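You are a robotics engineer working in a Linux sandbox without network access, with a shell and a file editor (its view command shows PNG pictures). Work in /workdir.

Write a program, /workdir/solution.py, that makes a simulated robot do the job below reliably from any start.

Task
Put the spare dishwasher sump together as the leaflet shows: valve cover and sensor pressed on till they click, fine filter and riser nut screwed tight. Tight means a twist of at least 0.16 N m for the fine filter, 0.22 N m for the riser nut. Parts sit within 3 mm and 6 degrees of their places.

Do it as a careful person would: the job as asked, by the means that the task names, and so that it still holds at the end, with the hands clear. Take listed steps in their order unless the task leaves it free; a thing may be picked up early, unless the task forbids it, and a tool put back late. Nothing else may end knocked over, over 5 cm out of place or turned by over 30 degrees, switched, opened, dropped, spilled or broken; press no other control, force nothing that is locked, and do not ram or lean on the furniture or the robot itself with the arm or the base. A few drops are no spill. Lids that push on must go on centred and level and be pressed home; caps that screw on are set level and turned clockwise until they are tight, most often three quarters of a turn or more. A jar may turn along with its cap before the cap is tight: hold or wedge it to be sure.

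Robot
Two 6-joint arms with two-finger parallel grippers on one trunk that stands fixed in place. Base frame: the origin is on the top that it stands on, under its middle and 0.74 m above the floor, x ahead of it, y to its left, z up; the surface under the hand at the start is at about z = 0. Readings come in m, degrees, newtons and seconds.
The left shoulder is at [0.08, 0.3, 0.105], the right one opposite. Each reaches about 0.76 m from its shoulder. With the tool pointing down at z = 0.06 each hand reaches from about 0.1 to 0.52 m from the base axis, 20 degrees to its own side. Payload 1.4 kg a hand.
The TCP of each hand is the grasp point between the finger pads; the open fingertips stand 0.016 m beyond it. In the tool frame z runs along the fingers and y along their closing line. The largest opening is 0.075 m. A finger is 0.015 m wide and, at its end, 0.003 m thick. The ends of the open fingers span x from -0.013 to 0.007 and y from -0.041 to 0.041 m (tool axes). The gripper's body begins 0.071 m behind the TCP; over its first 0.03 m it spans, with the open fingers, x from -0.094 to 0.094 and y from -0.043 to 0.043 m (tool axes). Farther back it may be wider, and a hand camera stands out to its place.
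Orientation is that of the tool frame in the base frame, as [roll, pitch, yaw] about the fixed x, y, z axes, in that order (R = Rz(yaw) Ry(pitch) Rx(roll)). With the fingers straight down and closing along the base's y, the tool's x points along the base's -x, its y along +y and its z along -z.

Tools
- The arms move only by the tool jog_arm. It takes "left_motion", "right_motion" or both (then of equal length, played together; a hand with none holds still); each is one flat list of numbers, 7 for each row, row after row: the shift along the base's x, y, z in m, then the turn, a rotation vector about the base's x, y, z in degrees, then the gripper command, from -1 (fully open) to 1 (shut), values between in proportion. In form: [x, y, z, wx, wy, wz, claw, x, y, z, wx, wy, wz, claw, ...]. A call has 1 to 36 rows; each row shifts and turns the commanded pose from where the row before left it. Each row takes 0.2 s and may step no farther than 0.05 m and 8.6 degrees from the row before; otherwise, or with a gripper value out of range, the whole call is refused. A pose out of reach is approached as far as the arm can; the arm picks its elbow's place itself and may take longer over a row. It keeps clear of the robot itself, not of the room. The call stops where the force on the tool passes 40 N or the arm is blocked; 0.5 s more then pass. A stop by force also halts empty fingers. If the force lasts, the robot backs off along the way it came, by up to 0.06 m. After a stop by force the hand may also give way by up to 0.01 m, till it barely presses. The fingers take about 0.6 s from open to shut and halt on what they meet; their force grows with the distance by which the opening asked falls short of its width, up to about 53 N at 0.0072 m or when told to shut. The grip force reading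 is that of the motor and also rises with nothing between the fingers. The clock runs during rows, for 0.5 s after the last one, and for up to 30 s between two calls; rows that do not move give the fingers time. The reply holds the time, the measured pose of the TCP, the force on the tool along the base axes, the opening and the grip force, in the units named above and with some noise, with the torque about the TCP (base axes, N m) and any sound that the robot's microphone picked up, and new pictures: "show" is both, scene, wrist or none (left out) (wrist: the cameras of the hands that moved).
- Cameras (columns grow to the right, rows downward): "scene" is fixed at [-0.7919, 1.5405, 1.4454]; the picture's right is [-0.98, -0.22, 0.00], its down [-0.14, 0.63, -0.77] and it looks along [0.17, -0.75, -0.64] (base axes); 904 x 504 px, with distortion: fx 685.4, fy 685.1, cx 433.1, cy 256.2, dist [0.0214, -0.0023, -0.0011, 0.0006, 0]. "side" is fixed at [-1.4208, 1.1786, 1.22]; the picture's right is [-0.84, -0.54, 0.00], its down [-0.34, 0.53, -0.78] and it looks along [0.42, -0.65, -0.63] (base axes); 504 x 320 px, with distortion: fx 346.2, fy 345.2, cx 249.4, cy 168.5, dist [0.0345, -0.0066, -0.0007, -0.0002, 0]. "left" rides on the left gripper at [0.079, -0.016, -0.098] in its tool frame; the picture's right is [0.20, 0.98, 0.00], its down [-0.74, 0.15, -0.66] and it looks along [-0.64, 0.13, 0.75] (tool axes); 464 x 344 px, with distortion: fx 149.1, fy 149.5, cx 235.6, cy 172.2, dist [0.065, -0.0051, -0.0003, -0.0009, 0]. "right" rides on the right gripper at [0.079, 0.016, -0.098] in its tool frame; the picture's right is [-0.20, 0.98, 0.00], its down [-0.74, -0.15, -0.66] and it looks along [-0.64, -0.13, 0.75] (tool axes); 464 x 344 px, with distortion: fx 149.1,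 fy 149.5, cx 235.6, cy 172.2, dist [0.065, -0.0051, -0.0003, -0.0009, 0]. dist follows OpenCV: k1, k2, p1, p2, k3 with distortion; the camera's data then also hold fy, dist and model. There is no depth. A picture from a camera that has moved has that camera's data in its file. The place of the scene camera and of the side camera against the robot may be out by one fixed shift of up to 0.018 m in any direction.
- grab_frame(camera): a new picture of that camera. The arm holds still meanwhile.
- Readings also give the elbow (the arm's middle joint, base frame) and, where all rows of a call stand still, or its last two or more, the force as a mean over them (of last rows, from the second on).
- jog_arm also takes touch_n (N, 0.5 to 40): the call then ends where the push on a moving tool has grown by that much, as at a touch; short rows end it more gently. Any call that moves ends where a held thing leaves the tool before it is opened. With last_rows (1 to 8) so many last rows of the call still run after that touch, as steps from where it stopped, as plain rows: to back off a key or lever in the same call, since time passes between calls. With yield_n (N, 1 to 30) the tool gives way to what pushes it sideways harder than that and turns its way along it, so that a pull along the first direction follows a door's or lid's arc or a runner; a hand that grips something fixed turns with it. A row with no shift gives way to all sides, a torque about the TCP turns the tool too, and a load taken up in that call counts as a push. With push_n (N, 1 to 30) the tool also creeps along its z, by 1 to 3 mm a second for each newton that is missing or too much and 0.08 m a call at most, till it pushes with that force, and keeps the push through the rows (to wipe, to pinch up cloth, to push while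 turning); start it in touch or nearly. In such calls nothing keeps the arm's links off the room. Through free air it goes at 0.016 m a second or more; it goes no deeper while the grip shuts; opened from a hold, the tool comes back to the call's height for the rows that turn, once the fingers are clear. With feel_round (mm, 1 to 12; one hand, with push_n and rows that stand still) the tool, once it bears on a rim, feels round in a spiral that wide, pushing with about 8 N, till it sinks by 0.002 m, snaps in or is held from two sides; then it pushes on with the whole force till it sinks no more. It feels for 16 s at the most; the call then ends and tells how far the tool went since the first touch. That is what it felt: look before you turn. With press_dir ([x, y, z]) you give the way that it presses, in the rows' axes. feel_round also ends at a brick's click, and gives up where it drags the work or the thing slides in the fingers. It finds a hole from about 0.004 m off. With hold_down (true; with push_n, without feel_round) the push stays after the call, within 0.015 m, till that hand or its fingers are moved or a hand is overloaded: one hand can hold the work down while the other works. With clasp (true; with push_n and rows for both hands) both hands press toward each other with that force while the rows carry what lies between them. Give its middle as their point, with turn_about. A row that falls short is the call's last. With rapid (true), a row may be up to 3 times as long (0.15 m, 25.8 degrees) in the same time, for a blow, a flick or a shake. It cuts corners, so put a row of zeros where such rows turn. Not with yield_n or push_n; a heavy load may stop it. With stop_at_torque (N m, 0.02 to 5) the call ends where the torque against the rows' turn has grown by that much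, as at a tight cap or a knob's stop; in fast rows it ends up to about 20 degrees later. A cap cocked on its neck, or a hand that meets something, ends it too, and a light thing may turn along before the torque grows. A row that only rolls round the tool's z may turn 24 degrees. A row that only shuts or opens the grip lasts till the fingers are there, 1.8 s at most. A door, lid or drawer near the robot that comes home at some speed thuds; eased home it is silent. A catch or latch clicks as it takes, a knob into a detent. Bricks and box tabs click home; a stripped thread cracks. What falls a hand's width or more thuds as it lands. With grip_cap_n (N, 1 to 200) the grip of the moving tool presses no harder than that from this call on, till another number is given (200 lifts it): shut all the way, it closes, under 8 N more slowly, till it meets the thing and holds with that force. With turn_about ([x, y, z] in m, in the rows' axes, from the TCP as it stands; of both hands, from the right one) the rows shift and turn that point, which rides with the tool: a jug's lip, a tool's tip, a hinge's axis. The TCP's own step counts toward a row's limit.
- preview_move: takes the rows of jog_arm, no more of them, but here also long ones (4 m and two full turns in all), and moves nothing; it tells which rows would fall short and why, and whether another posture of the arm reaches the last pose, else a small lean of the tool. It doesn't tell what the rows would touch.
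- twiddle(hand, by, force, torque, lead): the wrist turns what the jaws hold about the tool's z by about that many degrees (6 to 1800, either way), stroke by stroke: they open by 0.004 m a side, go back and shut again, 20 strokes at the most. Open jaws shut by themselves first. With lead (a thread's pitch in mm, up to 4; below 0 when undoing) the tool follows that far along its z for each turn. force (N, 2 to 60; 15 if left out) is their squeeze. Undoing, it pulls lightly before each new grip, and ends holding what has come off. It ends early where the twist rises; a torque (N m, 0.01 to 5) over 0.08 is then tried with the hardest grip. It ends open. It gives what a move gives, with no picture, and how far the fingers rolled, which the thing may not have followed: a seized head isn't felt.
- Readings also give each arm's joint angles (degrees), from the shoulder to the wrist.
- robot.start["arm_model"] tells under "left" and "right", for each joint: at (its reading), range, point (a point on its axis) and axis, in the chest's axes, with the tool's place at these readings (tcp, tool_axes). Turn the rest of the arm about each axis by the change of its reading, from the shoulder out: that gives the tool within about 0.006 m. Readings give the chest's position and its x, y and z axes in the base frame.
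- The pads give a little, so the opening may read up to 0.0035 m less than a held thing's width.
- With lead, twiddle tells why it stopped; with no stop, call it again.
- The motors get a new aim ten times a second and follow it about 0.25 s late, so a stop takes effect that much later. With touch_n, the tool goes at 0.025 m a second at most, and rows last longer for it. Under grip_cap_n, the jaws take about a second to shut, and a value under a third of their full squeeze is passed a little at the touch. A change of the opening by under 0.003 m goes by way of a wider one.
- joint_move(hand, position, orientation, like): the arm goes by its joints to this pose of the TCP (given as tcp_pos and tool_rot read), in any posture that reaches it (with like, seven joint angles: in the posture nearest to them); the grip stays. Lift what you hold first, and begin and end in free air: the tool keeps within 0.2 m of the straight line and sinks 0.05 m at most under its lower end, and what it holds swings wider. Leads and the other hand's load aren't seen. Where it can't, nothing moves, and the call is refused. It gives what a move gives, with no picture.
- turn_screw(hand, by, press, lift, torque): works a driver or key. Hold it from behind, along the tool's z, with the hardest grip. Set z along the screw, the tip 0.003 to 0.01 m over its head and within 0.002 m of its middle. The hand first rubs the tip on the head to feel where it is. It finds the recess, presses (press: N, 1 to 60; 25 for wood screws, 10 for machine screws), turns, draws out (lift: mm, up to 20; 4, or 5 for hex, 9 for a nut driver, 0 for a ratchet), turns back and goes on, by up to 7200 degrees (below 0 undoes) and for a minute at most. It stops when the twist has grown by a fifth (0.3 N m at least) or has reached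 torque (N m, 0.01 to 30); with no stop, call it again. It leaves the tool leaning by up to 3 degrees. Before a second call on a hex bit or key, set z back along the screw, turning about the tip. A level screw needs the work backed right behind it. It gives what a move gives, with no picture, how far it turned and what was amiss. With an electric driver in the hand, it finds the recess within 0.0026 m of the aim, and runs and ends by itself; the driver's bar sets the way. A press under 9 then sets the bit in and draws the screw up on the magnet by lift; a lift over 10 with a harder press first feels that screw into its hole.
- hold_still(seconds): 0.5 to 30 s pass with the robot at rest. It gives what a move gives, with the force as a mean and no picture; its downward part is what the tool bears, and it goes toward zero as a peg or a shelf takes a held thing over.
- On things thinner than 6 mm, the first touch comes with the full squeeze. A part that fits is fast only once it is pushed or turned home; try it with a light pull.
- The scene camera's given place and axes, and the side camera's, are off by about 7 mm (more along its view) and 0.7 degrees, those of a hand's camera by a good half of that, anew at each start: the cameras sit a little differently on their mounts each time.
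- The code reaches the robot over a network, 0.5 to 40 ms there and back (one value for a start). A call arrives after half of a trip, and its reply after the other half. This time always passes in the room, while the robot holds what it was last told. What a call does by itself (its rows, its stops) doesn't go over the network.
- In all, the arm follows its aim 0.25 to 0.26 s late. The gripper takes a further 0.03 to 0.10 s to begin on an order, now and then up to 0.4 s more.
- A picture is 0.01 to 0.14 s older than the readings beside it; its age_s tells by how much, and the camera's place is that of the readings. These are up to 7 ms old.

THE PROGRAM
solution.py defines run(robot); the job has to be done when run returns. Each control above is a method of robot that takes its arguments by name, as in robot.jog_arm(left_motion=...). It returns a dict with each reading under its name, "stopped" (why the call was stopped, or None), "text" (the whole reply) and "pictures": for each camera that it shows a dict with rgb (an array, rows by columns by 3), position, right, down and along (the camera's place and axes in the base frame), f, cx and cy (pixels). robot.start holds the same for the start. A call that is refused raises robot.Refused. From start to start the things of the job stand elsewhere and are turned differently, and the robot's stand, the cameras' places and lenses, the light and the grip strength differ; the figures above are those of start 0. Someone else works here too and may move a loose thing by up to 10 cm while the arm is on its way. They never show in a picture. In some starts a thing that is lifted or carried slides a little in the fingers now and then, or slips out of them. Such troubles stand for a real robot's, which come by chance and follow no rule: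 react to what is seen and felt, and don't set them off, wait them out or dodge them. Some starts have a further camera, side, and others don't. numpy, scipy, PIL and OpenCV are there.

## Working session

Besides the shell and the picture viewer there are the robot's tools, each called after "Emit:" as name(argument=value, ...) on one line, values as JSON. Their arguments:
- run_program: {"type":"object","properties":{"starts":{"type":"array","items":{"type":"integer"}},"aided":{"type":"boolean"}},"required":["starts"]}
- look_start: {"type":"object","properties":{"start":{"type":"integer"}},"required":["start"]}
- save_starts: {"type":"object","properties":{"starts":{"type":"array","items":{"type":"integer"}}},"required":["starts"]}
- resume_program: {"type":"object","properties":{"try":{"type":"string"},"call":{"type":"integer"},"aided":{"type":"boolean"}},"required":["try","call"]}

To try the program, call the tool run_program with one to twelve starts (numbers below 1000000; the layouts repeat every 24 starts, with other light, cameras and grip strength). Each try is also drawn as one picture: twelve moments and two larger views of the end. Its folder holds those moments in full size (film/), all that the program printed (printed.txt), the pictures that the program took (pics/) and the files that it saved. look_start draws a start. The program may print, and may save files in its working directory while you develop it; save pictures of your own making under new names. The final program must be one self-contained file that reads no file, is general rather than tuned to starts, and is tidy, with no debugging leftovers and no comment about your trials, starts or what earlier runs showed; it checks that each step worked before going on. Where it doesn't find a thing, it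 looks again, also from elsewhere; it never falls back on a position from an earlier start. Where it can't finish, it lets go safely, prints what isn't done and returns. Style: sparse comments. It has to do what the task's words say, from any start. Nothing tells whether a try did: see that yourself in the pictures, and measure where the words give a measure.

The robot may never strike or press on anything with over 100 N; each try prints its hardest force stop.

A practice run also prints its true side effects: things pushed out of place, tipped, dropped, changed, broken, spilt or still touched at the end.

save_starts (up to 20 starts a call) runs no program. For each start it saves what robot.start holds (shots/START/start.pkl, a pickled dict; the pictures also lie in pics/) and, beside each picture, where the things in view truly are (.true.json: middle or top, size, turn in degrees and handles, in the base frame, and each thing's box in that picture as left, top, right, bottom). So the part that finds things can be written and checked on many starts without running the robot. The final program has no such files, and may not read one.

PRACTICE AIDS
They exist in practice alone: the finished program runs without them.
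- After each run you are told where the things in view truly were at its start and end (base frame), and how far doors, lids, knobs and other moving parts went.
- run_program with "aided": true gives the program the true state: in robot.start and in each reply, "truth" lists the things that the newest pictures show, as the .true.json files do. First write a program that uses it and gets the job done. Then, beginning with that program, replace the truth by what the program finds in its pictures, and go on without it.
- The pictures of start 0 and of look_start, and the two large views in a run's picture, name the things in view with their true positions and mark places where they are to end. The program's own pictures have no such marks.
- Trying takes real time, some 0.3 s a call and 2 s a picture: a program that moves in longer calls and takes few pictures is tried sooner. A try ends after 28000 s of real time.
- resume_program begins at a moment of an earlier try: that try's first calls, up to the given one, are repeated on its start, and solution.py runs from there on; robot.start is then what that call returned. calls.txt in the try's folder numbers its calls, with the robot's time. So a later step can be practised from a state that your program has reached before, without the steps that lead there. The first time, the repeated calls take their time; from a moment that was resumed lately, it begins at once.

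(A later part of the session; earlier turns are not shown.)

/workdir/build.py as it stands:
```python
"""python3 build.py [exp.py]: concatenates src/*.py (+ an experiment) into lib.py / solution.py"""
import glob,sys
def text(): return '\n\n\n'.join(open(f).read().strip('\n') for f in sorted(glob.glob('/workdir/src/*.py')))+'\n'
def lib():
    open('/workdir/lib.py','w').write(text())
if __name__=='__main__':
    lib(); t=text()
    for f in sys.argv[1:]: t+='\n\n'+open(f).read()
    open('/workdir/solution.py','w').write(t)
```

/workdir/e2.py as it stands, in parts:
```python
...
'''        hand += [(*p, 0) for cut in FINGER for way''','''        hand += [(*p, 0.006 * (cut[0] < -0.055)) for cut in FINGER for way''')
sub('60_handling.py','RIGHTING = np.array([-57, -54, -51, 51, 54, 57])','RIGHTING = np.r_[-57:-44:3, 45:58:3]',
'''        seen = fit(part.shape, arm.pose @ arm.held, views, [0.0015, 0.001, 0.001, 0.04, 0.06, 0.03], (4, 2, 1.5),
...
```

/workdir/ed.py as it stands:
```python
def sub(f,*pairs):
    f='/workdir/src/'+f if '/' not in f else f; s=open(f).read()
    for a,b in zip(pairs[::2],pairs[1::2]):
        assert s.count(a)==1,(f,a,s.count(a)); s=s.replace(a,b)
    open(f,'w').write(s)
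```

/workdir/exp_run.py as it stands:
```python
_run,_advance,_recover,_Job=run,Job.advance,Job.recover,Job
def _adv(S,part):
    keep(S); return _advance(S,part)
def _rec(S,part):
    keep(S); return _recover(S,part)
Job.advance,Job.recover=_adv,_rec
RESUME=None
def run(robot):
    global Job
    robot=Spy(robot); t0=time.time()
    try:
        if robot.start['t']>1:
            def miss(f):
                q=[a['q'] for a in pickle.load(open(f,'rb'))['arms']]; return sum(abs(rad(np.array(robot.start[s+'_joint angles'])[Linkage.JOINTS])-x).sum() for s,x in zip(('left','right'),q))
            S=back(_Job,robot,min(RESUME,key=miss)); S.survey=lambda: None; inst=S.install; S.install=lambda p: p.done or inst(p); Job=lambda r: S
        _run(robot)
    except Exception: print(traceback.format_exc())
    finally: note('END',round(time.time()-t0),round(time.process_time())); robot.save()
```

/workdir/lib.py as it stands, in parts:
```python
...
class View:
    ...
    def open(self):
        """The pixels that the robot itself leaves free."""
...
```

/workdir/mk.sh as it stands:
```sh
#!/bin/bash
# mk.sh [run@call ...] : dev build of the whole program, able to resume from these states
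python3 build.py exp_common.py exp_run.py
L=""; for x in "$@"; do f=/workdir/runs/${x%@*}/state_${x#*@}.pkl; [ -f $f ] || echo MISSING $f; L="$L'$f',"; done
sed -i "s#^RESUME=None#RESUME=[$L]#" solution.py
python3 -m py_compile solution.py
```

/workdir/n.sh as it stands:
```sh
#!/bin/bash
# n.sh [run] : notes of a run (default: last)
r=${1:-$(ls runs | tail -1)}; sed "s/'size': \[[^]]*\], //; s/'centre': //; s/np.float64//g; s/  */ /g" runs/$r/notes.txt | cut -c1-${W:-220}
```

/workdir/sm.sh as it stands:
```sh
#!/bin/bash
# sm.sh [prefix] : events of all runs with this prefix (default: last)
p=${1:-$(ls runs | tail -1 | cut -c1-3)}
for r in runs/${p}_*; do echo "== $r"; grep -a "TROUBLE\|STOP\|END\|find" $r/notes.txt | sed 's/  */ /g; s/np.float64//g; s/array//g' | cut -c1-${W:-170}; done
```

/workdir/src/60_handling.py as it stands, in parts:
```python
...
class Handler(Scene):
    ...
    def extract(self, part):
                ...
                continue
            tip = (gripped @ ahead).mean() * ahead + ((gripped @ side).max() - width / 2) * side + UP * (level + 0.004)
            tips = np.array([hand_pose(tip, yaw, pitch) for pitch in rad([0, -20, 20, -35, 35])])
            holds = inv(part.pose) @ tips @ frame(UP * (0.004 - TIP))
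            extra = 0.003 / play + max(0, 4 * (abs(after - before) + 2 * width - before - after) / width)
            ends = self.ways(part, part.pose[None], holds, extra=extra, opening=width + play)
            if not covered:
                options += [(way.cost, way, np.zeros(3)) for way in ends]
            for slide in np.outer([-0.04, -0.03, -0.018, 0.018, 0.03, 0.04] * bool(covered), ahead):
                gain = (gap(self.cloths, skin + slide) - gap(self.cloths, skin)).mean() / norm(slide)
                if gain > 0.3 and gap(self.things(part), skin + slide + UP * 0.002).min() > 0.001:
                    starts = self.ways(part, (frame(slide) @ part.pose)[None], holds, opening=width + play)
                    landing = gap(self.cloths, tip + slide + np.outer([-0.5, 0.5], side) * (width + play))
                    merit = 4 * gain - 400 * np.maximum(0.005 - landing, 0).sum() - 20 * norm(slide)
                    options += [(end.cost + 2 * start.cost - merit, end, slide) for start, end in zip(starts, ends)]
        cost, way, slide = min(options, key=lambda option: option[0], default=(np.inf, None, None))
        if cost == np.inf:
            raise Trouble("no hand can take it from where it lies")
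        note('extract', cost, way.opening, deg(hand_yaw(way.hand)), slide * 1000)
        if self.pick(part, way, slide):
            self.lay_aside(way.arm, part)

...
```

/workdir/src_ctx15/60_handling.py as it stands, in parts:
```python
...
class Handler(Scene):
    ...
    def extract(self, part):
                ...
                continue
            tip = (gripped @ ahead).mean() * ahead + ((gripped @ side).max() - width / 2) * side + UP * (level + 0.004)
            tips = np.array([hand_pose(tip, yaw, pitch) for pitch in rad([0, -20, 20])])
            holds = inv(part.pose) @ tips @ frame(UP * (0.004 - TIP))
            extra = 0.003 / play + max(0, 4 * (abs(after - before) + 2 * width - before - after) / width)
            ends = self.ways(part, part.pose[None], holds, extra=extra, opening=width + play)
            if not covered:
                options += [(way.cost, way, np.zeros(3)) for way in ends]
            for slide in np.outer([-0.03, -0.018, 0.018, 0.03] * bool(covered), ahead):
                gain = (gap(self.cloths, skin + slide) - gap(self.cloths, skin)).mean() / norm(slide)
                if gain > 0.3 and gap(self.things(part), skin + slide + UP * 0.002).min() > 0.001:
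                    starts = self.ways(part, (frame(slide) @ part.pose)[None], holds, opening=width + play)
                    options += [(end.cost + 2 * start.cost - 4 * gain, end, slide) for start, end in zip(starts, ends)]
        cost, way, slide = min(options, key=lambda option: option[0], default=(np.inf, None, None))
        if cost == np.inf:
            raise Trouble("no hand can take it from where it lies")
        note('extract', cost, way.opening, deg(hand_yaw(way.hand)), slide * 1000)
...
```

```bash
cd /workdir && cat > e3.py <<'E'
from ed import sub
sub('60_handling.py','[-0.04, -0.03, -0.018, 0.018, 0.03, 0.04]','[-0.03, -0.018, 0.018, 0.03]',
''' - 400 * np.maximum(0.005 - landing, 0).sum() - 20 * norm(slide)''',''' - 400 * np.maximum(0.005 - landing, 0).sum()''')
E
python3 e3.py && python3 t104.py; python3 - <<'E'
import glob,re
# peck statistics per part
import collections
st=collections.defaultdict(list)
for f in sorted(glob.glob('/workdir/runs/0[234]*/notes.txt')):
    if int(f.split('/')[-2][:3])<29: continue
    n=0
    for l in open(f,errors='ignore'):
        w=l.split()
        if len(w)<2: continue
        if w[1]=='peck': n+=1
        elif w[1]=='place' and n: st[' '.join(w[2:4])].append(n); n=0
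        elif w[1]=='TROUBLE' and n: st[' '.join(w[2:4])].append(-n); n=0
for k,v in st.items(): print(k,len(v),sorted(v))
E
```

```text
040_start202 valve cover yaw -60 pitch 35 open 35 slide [-15.  26.  -0.] cost 14.6 -> set [135. -65.  18.] 0.72 2.3
032_start106 valve cover yaw -60 pitch 35 open 35 slide [-15.  26.  -0.] cost 14.5 -> set [135. -65.  18.] 0.72 2.4
040_start205 riser nut yaw 30 pitch 35 open 48 slide [0. 0. 0.] cost 1.3 -> set [125. -65.  19.] 0.66 1.3
040_start205 coarse strainer yaw 84 pitch 0 open 61 slide [ 3. 30.  0.] cost 0.6 -> set [120.  60.  37.] 0.04 5.1
040_start206 riser nut yaw 120 pitch 20 open 48 slide [-15.  26.   0.] cost 3.3 -> set [143.  77.  20.] 0.71 2.7
034_start150 valve cover yaw 75 pitch 20 open 35 slide [ 8. 29.  0.] cost 6.5 -> set [144. -59.  19.] 0.57 2.5
034_start150 coarse strainer yaw -64 pitch 20 open 43 slide [-13.  27.  -0.] cost 1.4 -> set [119. -64.  56.] 0.13 4.8
033_start122 coarse strainer yaw 107 pitch 0 open 39 slide [-9. 29.  0.] cost 4.0 -> set [120.  40.  57.] 0.05 4.5
033_start113 coarse strainer yaw -84 pitch 20 open 36 slide [-3. 30. -0.] cost 3.7 -> set [140. -64.  56.] 0.12 3.4
033_start124 water sensor yaw 3 pitch 0 open 33 slide [0. 0. 0.] cost 0.9 -> set [260.  -0.  24.] 0.35 1.1
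none ('033_start110', 94, 0)
032_start103 riser nut yaw 120 pitch 0 open 48 slide [-15.  26.   0.] cost 2.8 -> set [120. -60.  21.] 0.28 2.9
032_start103 coarse strainer yaw 73 pitch 0 open 43 slide [ 9. 29.  0.] cost 1.2 -> set [120. -60.  57.] 0.02 3.9
030_start94 riser nut yaw 135 pitch 20 open 48 slide [-21.  21.   0.] cost 2.7 -> set [144. -62.  20.] 0.44 2.8
030_start98 coarse strainer yaw 93 pitch 0 open 42 slide [-2. 30.  0.] cost 1.4 -> set [120.  40.  57.] 0.05 4.6
water sensor 47 [1, 1, 1, 1, 1, 1, 1, 1, 1, 1, 1, 1, 1, 1, 1, 1, 1, 1, 1, 1, 1, 1, 1, 1, 1, 1, 1, 1, 1, 1, 2, 2, 2, 2, 2, 2, 2, 2, 2, 3, 3, 3, 4, 4, 4, 5, 5]
valve cover 57 [-44, -44, -44, -44, -44, -44, -44, -44, -44, -44, 1, 1, 1, 1, 1, 1, 1, 1, 1, 1, 1, 1, 1, 1, 1, 1, 1, 2, 2, 2, 2, 2, 2, 2, 2, 2, 2, 2, 2, 3, 3, 3, 3, 3, 3, 3, 4, 5, 6, 6, 6, 8, 11, 11, 11, 14, 27]
sieve plate 46 [1, 1, 1, 1, 1, 1, 1, 1, 1, 1, 1, 1, 1, 1, 1, 1, 1, 1, 1, 1, 1, 1, 1, 1, 1, 1, 1, 1, 1, 1, 1, 1, 1, 1, 1, 1, 1, 1, 1, 1, 1, 1, 1, 1, 1, 2]
riser nut 46 [-44, 1, 1, 1, 1, 1, 1, 1, 1, 1, 1, 1, 1, 1, 1, 1, 1, 1, 1, 1, 1, 1, 1, 1, 1, 1, 1, 1, 1, 1, 1, 1, 1, 1, 1, 2, 2, 2, 2, 2, 2, 3, 3, 4, 5, 13]
fine filter 43 [-44, 2, 2, 2, 2, 2, 2, 2, 2, 2, 2, 2, 2, 2, 2, 2, 2, 2, 2, 2, 2, 2, 2, 2, 2, 2, 2, 2, 2, 2, 2, 2, 2, 2, 2, 2, 2, 2, 4, 4, 4, 22, 33]
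coarse strainer 40 [1, 1, 1, 1, 1, 1, 1, 1, 1, 1, 1, 1, 1, 1, 1, 1, 1, 1, 1, 1, 1, 1, 1, 1, 1, 1, 1, 1, 1, 1, 1, 1, 1, 1, 1, 1, 1, 1, 1, 1]
```

```bash
cd /workdir && ./mk.sh
```

```text
(no output)
```

Emit:
run_program(starts=[208,209,210,211,212,213,214,215,226], aided=true)

```text
start 208: the program ran to its end; ended at 1069 s after 588 calls; force stops 0; side effects: none; picture: runs/041_start208/film.png
truly, at the start (base frame, m): spare sump unit middle [0.352, 0.191, 0.041], turned -90.0 degrees; riser seal middle [0.259, 0.426, 0.016], turned -90.0 degrees; sieve plate middle [0.367, 0.426, 0.026], turned -90.0 degrees; coarse strainer middle [0.305, -0.192, 0.025], turned -73.0 degrees; valve cover middle [0.47, -0.048, 0.008], turned 141.0 degrees; water sensor middle [0.251, -0.122, 0.012], turned -88.0 degrees; fine filter middle [0.333, -0.104, 0.038], turned 34.0 degrees; riser nut middle [0.131, 0.046, 0.009], turned -41.0 degrees; red tea towel middle [0.386, -0.288, 0.021], its own corners [[0.26, -0.292, 0.001], [0.351, -0.338, 0.001], [0.525, -0.237, 0.001], [0.416, -0.334, 0.023]], 19% lying open; blue parts tray middle [0.337, 0.426, 0.008], turned -90.0 degrees; beige parts tray middle [0.339, -0.062, 0.007], turned -90.0 degrees; sump leaflet middle [0.621, 0.191, 0.133], turned -90.0 degrees; green glass cloth middle [0.339, 0.682, 0.022], its own corners [[0.393, 0.734, 0.007], [0.354, 0.636, 0.001], [0.402, 0.653, 0.032], [0.273, 0.808, 0.001]], 25% lying open; drain pump motor middle [0.396, 0.191, -0.271], turned -90.0 degrees; spares tray middle [0.396, 0.351, -0.306], turned -90.0 degrees; beige narrow tray middle [0.346, -0.149, -0.305], turned -90.0 degrees
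truly, at the end (base frame, m): spare sump unit middle [0.351, 0.191, 0.041], turned -90.0 degrees; sieve plate middle [0.334, 0.19, 0.072], turned -90.0 degrees; coarse strainer middle [0.334, 0.232, 0.077], turned -91.0 degrees; fine filter middle [0.334, 0.233, 0.048], turned -122.0 degrees; riser nut middle [0.354, 0.143, 0.073], turned 64.0 degrees; blue parts tray middle [0.336, 0.426, 0.008], turned -90.0 degrees; red tea towel middle [0.386, -0.288, 0.021], its own corners [[0.26, -0.292, 0.001], [0.351, -0.338, 0.001], [0.525, -0.237, 0.001], [0.416, -0.334, 0.023]], 19% lying open; green glass cloth middle [0.339, 0.682, 0.022], its own corners [[0.393, 0.734, 0.007], [0.354, 0.636, 0.001], [0.402, 0.653, 0.032], [0.273, 0.808, 0.001]], 25% lying open; beige parts tray middle [0.339, -0.062, 0.007], turned -90.0 degrees
water sensor: an arm cannot go that way
water sensor: an arm cannot go that way
water sensor: an arm cannot go that way
water sensor: an arm cannot go that way
The sump is assembled.

start 209: the program ran to its end; ended at 762 s after 405 calls; force stops 0; side effects: none; picture: runs/041_start209/film.png
truly, at the start (base frame, m): spare sump unit middle [0.316, -0.127, 0.041], turned -90.0 degrees; valve ball middle [0.312, -0.5, 0.008], turned -87.0 degrees; riser seal middle [0.211, 0.099, 0.016], turned -84.0 degrees; sieve plate middle [0.388, 0.148, 0.024], turned -127.0 degrees; coarse strainer middle [0.363, -0.537, 0.025], turned 157.0 degrees; valve cover middle [0.276, -0.343, 0.012], turned -144.0 degrees; water sensor middle [0.316, -0.392, 0.014], turned 151.0 degrees; fine filter middle [0.183, -0.537, 0.034], turned -21.0 degrees; riser nut middle [0.143, -0.41, 0.009], turned -64.0 degrees; red tea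 towel middle [0.346, -0.606, 0.022], its own corners [[0.225, -0.609, 0.001], [0.316, -0.656, 0.001], [0.475, -0.541, 0.001], [0.385, -0.651, 0.018]], 18% lying open; blue parts tray middle [0.289, 0.107, 0.008], turned -84.0 degrees; green glass cloth middle [0.303, 0.364, 0.022], its own corners [[0.358, 0.416, 0.007], [0.318, 0.318, 0.001], [0.367, 0.334, 0.032], [0.238, 0.49, 0.001]], 25% lying open; beige parts tray middle [0.301, -0.374, 0.007], turned -91.0 degrees; sump leaflet middle [0.586, -0.127, 0.133], turned -90.0 degrees
truly, at the end (base frame, m): spare sump unit middle [0.316, -0.127, 0.041], turned -90.0 degrees; riser seal middle [0.318, -0.176, 0.057], turned -94.0 degrees; sieve plate middle [0.298, -0.128, 0.072], turned -90.0 degrees; coarse strainer middle [0.298, -0.086, 0.077], turned -90.0 degrees; fine filter middle [0.298, -0.085, 0.048], turned 83.0 degrees; riser nut middle [0.318, -0.175, 0.073], turned -40.0 degrees; green glass cloth middle [0.303, 0.364, 0.022], its own corners [[0.358, 0.416, 0.007], [0.318, 0.318, 0.001], [0.367, 0.334, 0.032], [0.238, 0.49, 0.001]], 25% lying open; beige parts tray middle [0.301, -0.374, 0.007], turned -91.0 degrees; red tea towel middle [0.347, -0.604, 0.021], its own corners [[0.223, -0.61, 0.001], [0.316, -0.656, 0.001], [0.478, -0.541, 0.001], [0.385, -0.648, 0.021]], 19% lying open; blue parts tray middle [0.289, 0.107, 0.008], turned -84.0 degrees
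coarse strainer: the fingers missed it
The sump is assembled.

start 210: the program ran to its end; ended at 731 s after 445 calls; force stops 0; side effects: none; picture: runs/041_start210/film.png
truly, at the start (base frame, m): spare sump unit middle [0.31, 0.151, 0.041], turned -86.0 degrees; riser seal middle [0.203, 0.39, 0.016], turned -88.0 degrees; sieve plate middle [0.279, 0.486, 0.024], turned 45.0 degrees; coarse strainer middle [0.386, -0.154, 0.029], turned -104.0 degrees; valve cover middle [0.209, -0.146, 0.013], turned 67.0 degrees; water sensor middle [0.102, -0.049, 0.01], turned 44.0 degrees; fine filter middle [0.363, -0.027, 0.038], turned -90.0 degrees; riser nut middle [0.261, -0.233, 0.009], turned -48.0 degrees; red tea towel middle [0.35, -0.323, 0.021], its own corners [[0.225, -0.327, 0.001], [0.316, -0.373, 0.001], [0.49, -0.273, 0.001], [0.38, -0.37, 0.023]], 19% lying open; blue parts tray middle [0.281, 0.393, 0.008], turned -88.0 degrees; beige parts tray middle [0.301, -0.079, 0.007], turned -90.0 degrees; sump leaflet middle [0.586, 0.156, 0.133], turned -90.0 degrees; linen box middle [0.311, 0.156, -0.137], turned 0.0 degrees; green glass cloth middle [0.303, 0.647, 0.022], its own corners [[0.358, 0.699, 0.006], [0.318, 0.6, 0.001], [0.367, 0.618, 0.032], [0.236, 0.772, 0.001]], 25% lying open; drain pump motor middle [0.361, 0.156, -0.271], turned -90.0 degrees; spares tray middle [0.361, 0.316, -0.306], turned -90.0 degrees
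truly, at the end (base frame, m): spare sump unit middle [0.309, 0.151, 0.041], turned -86.0 degrees; sieve plate middle [0.292, 0.15, 0.072], turned -86.0 degrees; coarse strainer middle [0.289, 0.19, 0.077], turned 94.0 degrees; fine filter middle [0.289, 0.191, 0.048], turned -67.0 degrees; riser nut middle [0.315, 0.103, 0.073], turned -100.0 degrees; blue parts tray middle [0.281, 0.393, 0.008], turned -88.0 degrees; red tea towel middle [0.35, -0.323, 0.021], its own corners [[0.225, -0.327, 0.001], [0.316, -0.373, 0.001], [0.49, -0.273, 0.001], [0.38, -0.37, 0.023]], 19% lying open; green glass cloth middle [0.303, 0.647, 0.022], its own corners [[0.358, 0.698, 0.006], [0.318, 0.6, 0.001], [0.367, 0.618, 0.032], [0.236, 0.772, 0.001]], 25% lying open; beige parts tray middle [0.301, -0.078, 0.007], turned -91.0 degrees; linen box middle [0.311, 0.156, -0.137], turned 0.0 degrees; sump leaflet middle [0.586, 0.156, 0.133], turned -90.0 degrees
The sump is assembled.

start 211: the program ran to its end; ended at 602 s after 354 calls; force stops 0; side effects: none; picture: runs/041_start211/film.png
truly, at the start (base frame, m): spare sump unit middle [0.341, 0.198, 0.041], turned -91.0 degrees; valve ball middle [0.146, -0.147, 0.008], turned -150.0 degrees; riser seal middle [0.254, 0.435, 0.016], turned -91.0 degrees; sieve plate middle [0.362, 0.433, 0.026], turned -91.0 degrees; coarse strainer middle [0.392, -0.176, 0.025], turned -102.0 degrees; valve cover middle [0.13, -0.072, 0.008], turned -118.0 degrees; water sensor middle [0.383, -0.028, 0.014], turned 1.0 degrees; fine filter middle [0.289, -0.036, 0.038], turned 85.0 degrees; riser nut middle [0.199, 0.083, 0.009], turned 119.0 degrees; red tea towel middle [0.386, -0.288, 0.021], its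 own corners [[0.26, -0.292, 0.001], [0.351, -0.338, 0.001], [0.525, -0.237, 0.001], [0.416, -0.334, 0.023]], 19% lying open; blue parts tray middle [0.332, 0.434, 0.008], turned -91.0 degrees; beige parts tray middle [0.337, -0.044, 0.007], turned -90.0 degrees; sump leaflet middle [0.621, 0.191, 0.133], turned -90.0 degrees; green glass cloth middle [0.339, 0.682, 0.022], its own corners [[0.393, 0.734, 0.007], [0.354, 0.636, 0.001], [0.402, 0.653, 0.032], [0.273, 0.808, 0.001]], 25% lying open; beige narrow tray middle [0.346, -0.149, -0.305], turned -90.0 degrees
truly, at the end (base frame, m): spare sump unit middle [0.341, 0.199, 0.041], turned -91.0 degrees; sieve plate middle [0.324, 0.199, 0.072], turned -91.0 degrees; coarse strainer middle [0.325, 0.242, 0.077], turned -91.0 degrees; fine filter middle [0.325, 0.241, 0.048], turned -51.0 degrees; riser nut middle [0.342, 0.151, 0.073], turned -105.0 degrees; blue parts tray middle [0.332, 0.433, 0.008], turned -91.0 degrees; red tea towel middle [0.386, -0.288, 0.021], its own corners [[0.26, -0.292, 0.001], [0.351, -0.338, 0.001], [0.525, -0.237, 0.001], [0.416, -0.334, 0.023]], 19% lying open; green glass cloth middle [0.339, 0.682, 0.022], its own corners [[0.393, 0.734, 0.007], [0.354, 0.636, 0.001], [0.402, 0.653, 0.032], [0.273, 0.808, 0.001]], 25% lying open; beige parts tray middle [0.337, -0.044, 0.007], turned -90.0 degrees
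The sump is assembled.

start 212: the program ran to its end; ended at 893 s after 489 calls; force stops 0; side effects: none; picture: runs/041_start212/film.png
truly, at the start (base frame, m): spare sump unit middle [0.32, 0.166, 0.041], turned -83.0 degrees; riser seal middle [0.198, 0.388, 0.016], turned -83.0 degrees; sieve plate middle [0.305, 0.401, 0.026], turned -83.0 degrees; coarse strainer middle [0.437, -0.197, 0.025], turned -169.0 degrees; valve cover middle [0.076, 0.062, 0.008], turned -45.0 degrees; water sensor middle [0.292, -0.149, 0.012], turned 0.0 degrees; fine filter middle [0.371, -0.078, 0.038], turned 132.0 degrees; riser nut middle [0.131, -0.061, 0.009], turned 147.0 degrees; red tea towel middle [0.35, -0.323, 0.021], its own corners [[0.225, -0.327, 0.001], [0.316, -0.373, 0.001], [0.49, -0.273, 0.001], [0.38, -0.37, 0.023]], 19% lying open; blue parts tray middle [0.275, 0.397, 0.008], turned -83.0 degrees; beige parts tray middle [0.301, -0.079, 0.007], turned -90.0 degrees; sump leaflet middle [0.586, 0.156, 0.133], turned -90.0 degrees; green glass cloth middle [0.303, 0.647, 0.022], its own corners [[0.358, 0.699, 0.007], [0.318, 0.6, 0.001], [0.367, 0.617, 0.032], [0.238, 0.773, 0.001]], 25% lying open; beige narrow tray middle [0.311, -0.184, -0.305], turned -90.0 degrees; spray disc middle [0.241, -0.184, -0.302], turned -90.0 degrees
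truly, at the end (base frame, m): spare sump unit middle [0.32, 0.167, 0.041], turned -83.0 degrees; riser seal middle [0.328, 0.119, 0.057], turned 177.0 degrees; sieve plate middle [0.302, 0.164, 0.072], turned -83.0 degrees; coarse strainer middle [0.297, 0.205, 0.077], turned 97.0 degrees; valve cover middle [0.276, 0.149, 0.051], turned -23.0 degrees; fine filter middle [0.297, 0.206, 0.048], turned -102.0 degrees; riser nut middle [0.328, 0.119, 0.073], turned -171.0 degrees; blue parts tray middle [0.275, 0.398, 0.008], turned -83.0 degrees; red tea towel middle [0.35, -0.323, 0.021], its own corners [[0.225, -0.327, 0.001], [0.316, -0.373, 0.001], [0.49, -0.273, 0.001], [0.38, -0.37, 0.023]], 19% lying open; green glass cloth middle [0.303, 0.647, 0.022], its own corners [[0.358, 0.699, 0.007], [0.318, 0.6, 0.001], [0.367, 0.617, 0.032], [0.238, 0.773, 0.001]], 25% lying open; beige parts tray middle [0.301, -0.078, 0.007], turned -90.0 degrees; sump leaflet middle [0.586, 0.156, 0.133], turned -90.0 degrees
The sump is assembled.

start 213: the program ran to its end; ended at 747 s after 460 calls; force stops 0; side effects: none; picture: runs/041_start213/film.png
truly, at the start (base frame, m): spare sump unit middle [0.329, 0.127, 0.041], turned -89.0 degrees; riser seal middle [0.244, 0.355, 0.016], turned -89.0 degrees; sieve plate middle [0.425, 0.41, 0.024], turned -19.0 degrees; coarse strainer middle [0.141, -0.018, 0.025], turned 111.0 degrees; water sensor middle [0.477, -0.095, 0.01], turned -6.0 degrees; fine filter middle [0.297, -0.252, 0.034], turned 5.0 degrees; riser nut middle [0.411, -0.182, 0.013], turned 32.0 degrees; red tea towel middle [0.386, -0.359, 0.021], its own corners [[0.26, -0.363, 0.001], [0.351, -0.409, 0.001], [0.525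, -0.308, 0.001], [0.416, -0.405, 0.023]], 19% lying open; blue parts tray middle [0.322, 0.356, 0.008], turned -89.0 degrees; beige parts tray middle [0.337, -0.115, 0.007], turned -90.0 degrees; sump leaflet middle [0.621, 0.12, 0.133], turned -90.0 degrees; green glass cloth middle [0.339, 0.612, 0.022], its own corners [[0.393, 0.663, 0.007], [0.354, 0.565, 0.001], [0.402, 0.582, 0.032], [0.273, 0.737, 0.001]], 25% lying open; spares tray middle [0.396, 0.28, -0.306], turned -90.0 degrees; drain pump motor middle [0.396, 0.12, -0.271], turned -90.0 degrees; hub seal middle [0.311, 0.424, -0.298], turned -90.0 degrees; beige narrow tray middle [0.346, -0.22, -0.305], turned -90.0 degrees
truly, at the end (base frame, m): spare sump unit middle [0.329, 0.127, 0.041], turned -89.0 degrees; sieve plate middle [0.312, 0.126, 0.072], turned -89.0 degrees; coarse strainer middle [0.311, 0.169, 0.077], turned 91.0 degrees; fine filter middle [0.311, 0.169, 0.048], turned 89.0 degrees; riser nut middle [0.332, 0.079, 0.073], turned 143.0 degrees; blue parts tray middle [0.322, 0.356, 0.008], turned -89.0 degrees; red tea towel middle [0.386, -0.359, 0.021], its own corners [[0.26, -0.363, 0.001], [0.351, -0.409, 0.001], [0.525, -0.308, 0.001], [0.416, -0.405, 0.023]], 19% lying open; green glass cloth middle [0.339, 0.612, 0.022], its own corners [[0.393, 0.663, 0.007], [0.354, 0.565, 0.001], [0.402, 0.582, 0.032], [0.273, 0.737, 0.001]], 25% lying open; beige parts tray middle [0.337, -0.115, 0.007], turned -90.0 degrees
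The sump is assembled.

start 214: the program ran to its end; ended at 688 s after 413 calls; force stops 0; side effects: none; picture: runs/041_start214/film.png
truly, at the start (base frame, m): spare sump unit middle [0.33, 0.189, 0.041], turned -84.0 degrees; riser seal middle [0.23, 0.424, 0.016], turned -88.0 degrees; sieve plate middle [0.355, 0.515, 0.025], turned -37.0 degrees; coarse strainer middle [0.116, 0.05, 0.025], turned 125.0 degrees; valve cover middle [0.333, -0.045, 0.012], turned -139.0 degrees; water sensor middle [0.456, -0.047, 0.01], turned -26.0 degrees; fine filter middle [0.448, -0.171, 0.034], turned 149.0 degrees; riser nut middle [0.313, -0.229, 0.009], turned 99.0 degrees; red tea towel middle [0.385, -0.287, 0.021], its own corners [[0.262, -0.291, 0.001], [0.351, -0.338, 0.001], [0.52, -0.232, 0.001], [0.42, -0.334, 0.023]], 19% lying open; blue parts tray middle [0.308, 0.426, 0.008], turned -88.0 degrees; beige parts tray middle [0.335, -0.041, 0.007], turned -95.0 degrees; sump leaflet middle [0.621, 0.191, 0.133], turned -90.0 degrees; green glass cloth middle [0.339, 0.682, 0.022], its own corners [[0.393, 0.734, 0.007], [0.354, 0.636, 0.001], [0.402, 0.653, 0.032], [0.273, 0.808, 0.001]], 25% lying open; drain pump motor middle [0.396, 0.191, -0.271], turned -90.0 degrees; spares tray middle [0.396, 0.351, -0.306], turned -90.0 degrees; beige narrow tray middle [0.346, -0.149, -0.305], turned -90.0 degrees
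truly, at the end (base frame, m): spare sump unit middle [0.33, 0.189, 0.041], turned -84.0 degrees; sieve plate middle [0.312, 0.187, 0.072], turned -84.0 degrees; coarse strainer middle [0.308, 0.23, 0.077], turned 95.0 degrees; fine filter middle [0.308, 0.229, 0.048], turned 27.0 degrees; riser nut middle [0.337, 0.141, 0.073], turned -23.0 degrees; blue parts tray middle [0.307, 0.427, 0.008], turned -89.0 degrees; red tea towel middle [0.385, -0.287, 0.021], its own corners [[0.262, -0.291, 0.001], [0.351, -0.338, 0.001], [0.52, -0.232, 0.001], [0.42, -0.334, 0.023]], 19% lying open; green glass cloth middle [0.339, 0.682, 0.022], its own corners [[0.393, 0.734, 0.007], [0.354, 0.636, 0.001], [0.402, 0.653, 0.032], [0.273, 0.808, 0.001]], 25% lying open; beige parts tray middle [0.334, -0.041, 0.007], turned -95.0 degrees
The sump is assembled.

start 215: the program ran to its end; ended at 656 s after 392 calls; force stops 0; side effects: none; picture: runs/041_start215/film.png
truly, at the start (base frame, m): spare sump unit middle [0.333, 0.198, 0.041], turned -91.0 degrees; valve ball middle [0.474, -0.07, 0.008], turned 32.0 degrees; riser seal middle [0.259, 0.426, 0.016], turned -90.0 degrees; sieve plate middle [0.426, 0.486, 0.025], turned -101.0 degrees; coarse strainer middle [0.288, -0.019, 0.029], turned -60.0 degrees; valve cover middle [0.141, 0.09, 0.008], turned 147.0 degrees; water sensor middle [0.414, -0.104, 0.014], turned -157.0 degrees; fine filter middle [0.109, -0.051, 0.034], turned -39.0 degrees; riser nut middle [0.206, -0.177, 0.009], turned 42.0 degrees; red tea towel middle [0.386, -0.288, 0.021], its own corners [[0.26, -0.292, 0.001], [0.351, -0.338, 0.001], [0.525, -0.237, 0.001], [0.416, -0.334, 0.023]], 19% lying open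; blue parts tray middle [0.337, 0.426, 0.008], turned -90.0 degrees; beige parts tray middle [0.337, -0.044, 0.007], turned -90.0 degrees; sump leaflet middle [0.621, 0.191, 0.133], turned -90.0 degrees; green glass cloth middle [0.339, 0.682, 0.022], its own corners [[0.393, 0.734, 0.007], [0.354, 0.636, 0.001], [0.402, 0.653, 0.032], [0.273, 0.808, 0.001]], 25% lying open
truly, at the end (base frame, m): spare sump unit middle [0.333, 0.199, 0.041], turned -92.0 degrees; sieve plate middle [0.316, 0.198, 0.072], turned -91.0 degrees; coarse strainer middle [0.317, 0.242, 0.077], turned -91.0 degrees; fine filter middle [0.317, 0.241, 0.048], turned -159.0 degrees; riser nut middle [0.334, 0.151, 0.073], turned 64.0 degrees; blue parts tray middle [0.337, 0.426, 0.008], turned -90.0 degrees; red tea towel middle [0.386, -0.288, 0.021], its own corners [[0.26, -0.292, 0.001], [0.351, -0.338, 0.001], [0.525, -0.237, 0.001], [0.416, -0.334, 0.023]], 19% lying open; green glass cloth middle [0.339, 0.682, 0.022], its own corners [[0.393, 0.734, 0.007], [0.354, 0.636, 0.001], [0.402, 0.653, 0.032], [0.273, 0.808, 0.001]], 25% lying open; beige parts tray middle [0.337, -0.044, 0.007], turned -90.0 degrees
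The sump is assembled.

start 226: the program ran to its end; ended at 741 s after 416 calls; force stops 0; side effects: none; picture: runs/041_start226/film.png
truly, at the start (base frame, m): spare sump unit middle [0.307, 0.01, 0.041], turned -91.0 degrees; riser seal middle [0.22, 0.247, 0.016], turned -91.0 degrees; sieve plate middle [0.328, 0.244, 0.026], turned -91.0 degrees; coarse strainer middle [0.348, -0.324, 0.029], turned -19.0 degrees; valve cover middle [0.323, -0.396, 0.008], turned 175.0 degrees; water sensor middle [0.145, -0.066, 0.01], turned 86.0 degrees; fine filter middle [0.374, -0.198, 0.038], turned -97.0 degrees; riser nut middle [0.224, -0.193, 0.013], turned 132.0 degrees; blue parts tray middle [0.298, 0.245, 0.008], turned -91.0 degrees; beige parts tray middle [0.306, -0.243, 0.007], turned -97.0 degrees; red tea towel middle [0.35, -0.465, 0.021], its own corners [[0.224, -0.469, 0.001], [0.315, -0.515, 0.001], [0.489, -0.411, 0.003], [0.381, -0.513, 0.018]], 19% lying open; green glass cloth middle [0.303, 0.505, 0.022], its own corners [[0.358, 0.557, 0.007], [0.318, 0.459, 0.001], [0.367, 0.476, 0.032], [0.238, 0.631, 0.001]], 25% lying open; sump leaflet middle [0.586, 0.014, 0.133], turned -90.0 degrees
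truly, at the end (base frame, m): spare sump unit middle [0.307, 0.01, 0.041], turned -92.0 degrees; riser seal middle [0.308, -0.038, 0.057], turned 136.0 degrees; sieve plate middle [0.289, 0.01, 0.072], turned -91.0 degrees; coarse strainer middle [0.291, 0.052, 0.077], turned -89.0 degrees; valve cover middle [0.261, -0.001, 0.051], turned 166.0 degrees; fine filter middle [0.29, 0.052, 0.048], turned -72.0 degrees; riser nut middle [0.308, -0.038, 0.073], turned -28.0 degrees; green glass cloth middle [0.303, 0.505, 0.022], its own corners [[0.358, 0.557, 0.007], [0.318, 0.459, 0.001], [0.367, 0.476, 0.032], [0.238, 0.631, 0.001]], 25% lying open; red tea towel middle [0.351, -0.464, 0.02], its own corners [[0.223, -0.469, 0.001], [0.315, -0.515, 0.001], [0.49, -0.412, 0.001], [0.386, -0.513, 0.013]], 19% lying open; blue parts tray middle [0.298, 0.245, 0.008], turned -91.0 degrees; beige parts tray middle [0.306, -0.243, 0.007], turned -97.0 degrees
The sump is assembled.
```

```bash
cd /workdir; ./sm.sh 041; W=150 ./n.sh 041_start208 | grep -n "sensor" | cut -c1-150 | head -50; W=150 ./n.sh 041_start209 | grep -B10 -A14 TROUBLE | cut -c1-150; W=150 ./n.sh 041_start226 | grep -A6 extract | cut -c1-150
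```

```text
== runs/041_start208
121 find water sensor (([ 131.1, -129.8, 8.2]), (91.14554359762283))
150 find water sensor (([125.6, -29.1, 8. ]), (90.0830613983951))
175 find water sensor (([121.3, -58.8, 8.1]), (87.667276009093))
179 TROUBLE water sensor an arm cannot go that way
184 find_sump 0.91 [-0.2 -0.2 0.4 3.4 1.5 -3. ]
192 find water sensor (([121.3, -59. , 8.2]), (83.18690018135905))
197 TROUBLE water sensor an arm cannot go that way
202 find_sump 0.87 [ 0.1 -0. -0.1 -0.6 -1.8 -0.5]
210 find water sensor (([121.3, -59. , 8.2]), (84.65555640488694))
214 TROUBLE water sensor an arm cannot go that way
219 find_sump 0.91 [ 0. 0.1 -0.1 0.7 1. -0.4]
227 find water sensor (([121.1, -58.9, 8.1]), (87.7722176915358))
231 TROUBLE water sensor an arm cannot go that way
236 find_sump 0.93 [-0. -0.1 0.1 -1.2 0.5 2. ]
244 find water sensor (([120.5, -58.9, 8.3]), (79.09976488201852))
267 find water sensor (([121. , -23. , 9.5]), (0.0013488056467160906))
588 END 1890 140
== runs/041_start209
190 find sieve plate (([291.3, 107.5, 25.3]), (0.33651870796342886))
358 TROUBLE coarse strainer the fingers missed it
364 find_sump 0.61 [ 0.4 1.3 1. -3.3 0.1 4.6]
371 find coarse strainer (([ 361.4, -530.8, 25. ]), (4.247470260765334e-05))
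405 END 1433 57
== runs/041_start210
445 END 1405 54
== runs/041_start211
354 END 1194 49
== runs/041_start212
116 find water sensor (([113.4, 81. , 8. ]), (89.67706845172917))
137 find water sensor (([137.5, 58.9, 8.2]), (91.43775318608661))
161 find water sensor (([142.9, -19.6, 9.5]), (0.00031073490354796514))
214 find valve cover (([119.2, 20. , 8. ]), (0.0029456770856466923))
489 END 1672 102
== runs/041_start213
214 find sieve plate (([321.9, 355.6, 26. ]), (0.8632470784273576))
460 END 1354 56
== runs/041_start214
413 END 1254 53
== runs/041_start215
130 find water sensor (([170.5, -74.2, 9.5]), (3.623260851360018e-05))
392 END 1240 52
== runs/041_start226
153 find valve cover (([143.6, -59.6, 8. ]), (0.0016586409410872386))
210 find riser nut (([ 292., -251., 13.]), (0.008074733563380544))
416 END 1412 58
6:48 spot water sensor 0 [ 254. -123. 4.] 0.71 0.96 0.09991
35:96 hover water sensor 0.91 [-0.1 0.8 -0.1 -0. 0.1 3.5]
40:112 setdown [-0.5 -0.3 0.8 5. -0.5 0.4] water sensor {[0.177, -0.042, 0.008], 'tilt': 91}
41:121 spot water sensor 0 [ 131. -129. 0.] 0.54 0.89 -0.01999
42:121 find water sensor (array([ 131.1, -129.8, 8.2]), (91.14554359762283))
44:123 hover water sensor 0.94 [-0.4 -1.6 -0.1 -0. 0. 2.3]
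49:140 setdown [-0.1 -0.3 -2.2 0.5 4.8 1.7] water sensor {[0.139, -0.021, 0.016], 'tilt': 20}
50:150 spot water sensor 0 [125. -30. 0.] 0.77 0.97 -0.00145
51:150 find water sensor (array([125.6, -29.1, 8. ]), (90.0830613983951))
53:153 hover water sensor 0.68 [-0.5 0.4 -0.1 -0. 0. -5.5]
58:166 setdown [ 0. 1.8 -0.2 10.4 -5.6 5.3] water sensor {[0.119, -0.06, 0.009], 'tilt': 96}
59:175 spot water sensor 0 [119. -60. 0.] 0.6 0.91 0.0407
60:175 find water sensor (array([121.3, -58.8, 8.1]), (87.667276009093))
62:178 hover water sensor 0.93 [-1.2 -0.5 0.1 -0. 0. 13.5]
63:179 TROUBLE water sensor an arm cannot go that way
66:192 spot water sensor 0 [122. -60. 0.] 0.71 0.89 0.1186
67:192 find water sensor (array([121.3, -59. , 8.2]), (83.18690018135905))
69:195 hover water sensor 0.9 [-1. -1.7 0.1 0.1 -0.1 -6.4]
70:197 TROUBLE water sensor an arm cannot go that way
73:210 spot water sensor 0 [119. -60. 0.] 0.68 0.89 0.09314
74:210 find water sensor (array([121.3, -59. , 8.2]), (84.65555640488694))
76:213 hover water sensor 0.97 [-1.4 -0.9 0. 0.1 -0. 10.2]
77:214 TROUBLE water sensor an arm cannot go that way
80:227 spot water sensor 0 [119. -60. 0.] 0.64 0.94 0.03887
81:227 find water sensor (array([121.1, -58.9, 8.1]), (87.7722176915358))
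83:230 hover water sensor 0.82 [ 0.3 -0.4 0.1 -0. 0. -10. ]
84:231 TROUBLE water sensor an arm cannot go that way
87:244 spot water sensor 0 [119. -60. 0.] 0.49 0.93 0.002023
88:244 spot water sensor 0.01 [119. -60. 10.] 0.49 0.94 -0.002174
89:244 spot water sensor 0.006 [119. -60. 6.] 0.59 0.89 0.1891
90:244 spot water sensor 0.025 [116. -60. 25.] 0.24 0.66 -0.04321
91:244 find water sensor (array([120.5, -58.9, 8.3]), (79.09976488201852))
93:247 hover water sensor 0.75 [-0.6 -1. 0. 0. 0. 5.1]
98:258 setdown [-1. 0. 2.1 4.2 0.1 2.2] water sensor {[0.117, -0.02, 0.01], 'tilt': 18}
99:267 spot water sensor 0 [122. -21. 0.] 0.81 0.94 0.9986
100:267 find water sensor (array([121. , -23. , 9.5]), (0.0013488056467160906))
102:269 hover water sensor 0.79 [ 1.4 1.1 0. -0. 0.2 0. ]
110:284 place water sensor 0.75 [ 0.7 0.3 0.8 -8. 5.5 0. ] {[0.304, 0.133, 0.052], 'tilt': 0} 0.97
114:293 place water sensor 0.78 [ 0.1 0.5 -0.8 -3.3 0.3 0. ] {[0.304, 0.133, 0.051], 'tilt': 0} 0.96
335 stroke 0.0524 119 [ 0.8 -0.3 -2. ] [-0.6 -1.3 -0.5] 
340 stroke 0.0529 55 [ 0.5 -1. -0.4] [-0.2 0.3 0.2] stopped in row 16 (right hand): the torq 
344 stroke 0.0521 1 [ 0.6 0.2 -0.4] [0.4 0.4 0.4] stopped in row 3 (right hand): the torqu 
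348 stroke 0.0521 1 [ 1.1 -0.6 -0.4] [-1.1 0.5 0.5] stopped in row 3 (right hand): the torqu 
351 sump 0.82 [ 0.2 -0. 0.2 0.8 -0.9 -2. ]
351 place fine filter 0.83 [-0.2 0.6 -0.2 5.8 5.5 0. ] {[0.298, -0.085, 0.048], 'tilt': 0} 0.96
351 KEEP
351 extract 3.74 0.03258 -69.74 [-10.4 28.1 -0. ]
353 hover coarse strainer 0.79 [-0.9 0.6 -0.2 -0.5 -0.1 -1.6]
355 down [ 11. -27.9 0.5 2.2 3.4 4.4]
358 TROUBLE coarse strainer the fingers missed it
358 KEEP
364 find_sump 0.61 [ 0.4 1.3 1. -3.3 0.1 4.6]
371 spot coarse strainer 0 [ 365. -528. 0.] 0.71 0.76 0.9999
371 find coarse strainer (array([ 361.4, -530.8, 25. ]), (4.247470260765334e-05))
371 KEEP
371 extract 3.106 0.012 -71.34 [-9.6 28.4 -0. ]
373 hover coarse strainer 0.78 [-1.1 1.4 0.1 0.4 -0.3 21.1]
376 down [ 8.8 -29.6 -2.8 0.3 5.5 1.3]
379 grip 0.007 42 [-1.5 -0. 0.3 -4.2 1.6 -3.4]
383 inhand 0.73 [ 0. 0.5 -0.3 -13.5 35.4 1.4] 0.007 (array([-1.6, 0.9, 0. ]), 1)
385 setdown [-0.5 1. 1.1 6.5 -5.4 -2.4] coarse strainer {[0.138, -0.057, 0.026], 'tilt': 3}
387 KEEP
389 hover coarse strainer 0.75 [ 0.3 1.7 -0.1 -0.5 -0.3 -10.9]
391 down [ 0. -0.2 0.2 1.2 -0.6 0.3]
127 extract 13.55 0.03455 -59.99 [-15. 26. -0.]
129 hover valve cover 0.65 [-1.2 -0.3 0.2 -0. -0.2 -0. ]
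133 down [ 14.9 -26.3 -1.1 -0.7 2.5 -3.4]
138 grip 0.0284 37.1 [-0.3 0. 0.2 2.3 -0.5 -2. ]
142 inhand 0.48 [ 0.2 -0.5 -0.4 7.7 -22.6 -2.3] 0.0284 (array([ 3.5, -0.5, -0. ]), 0)
144 setdown [-0.2 1.7 0.3 6.4 2.3 3.5] valve cover {[0.144, -0.059, 0.009], 'tilt': 1}
153 spot valve cover 0 [143. -60. 0.] 0.87 0.99 0.9984
```

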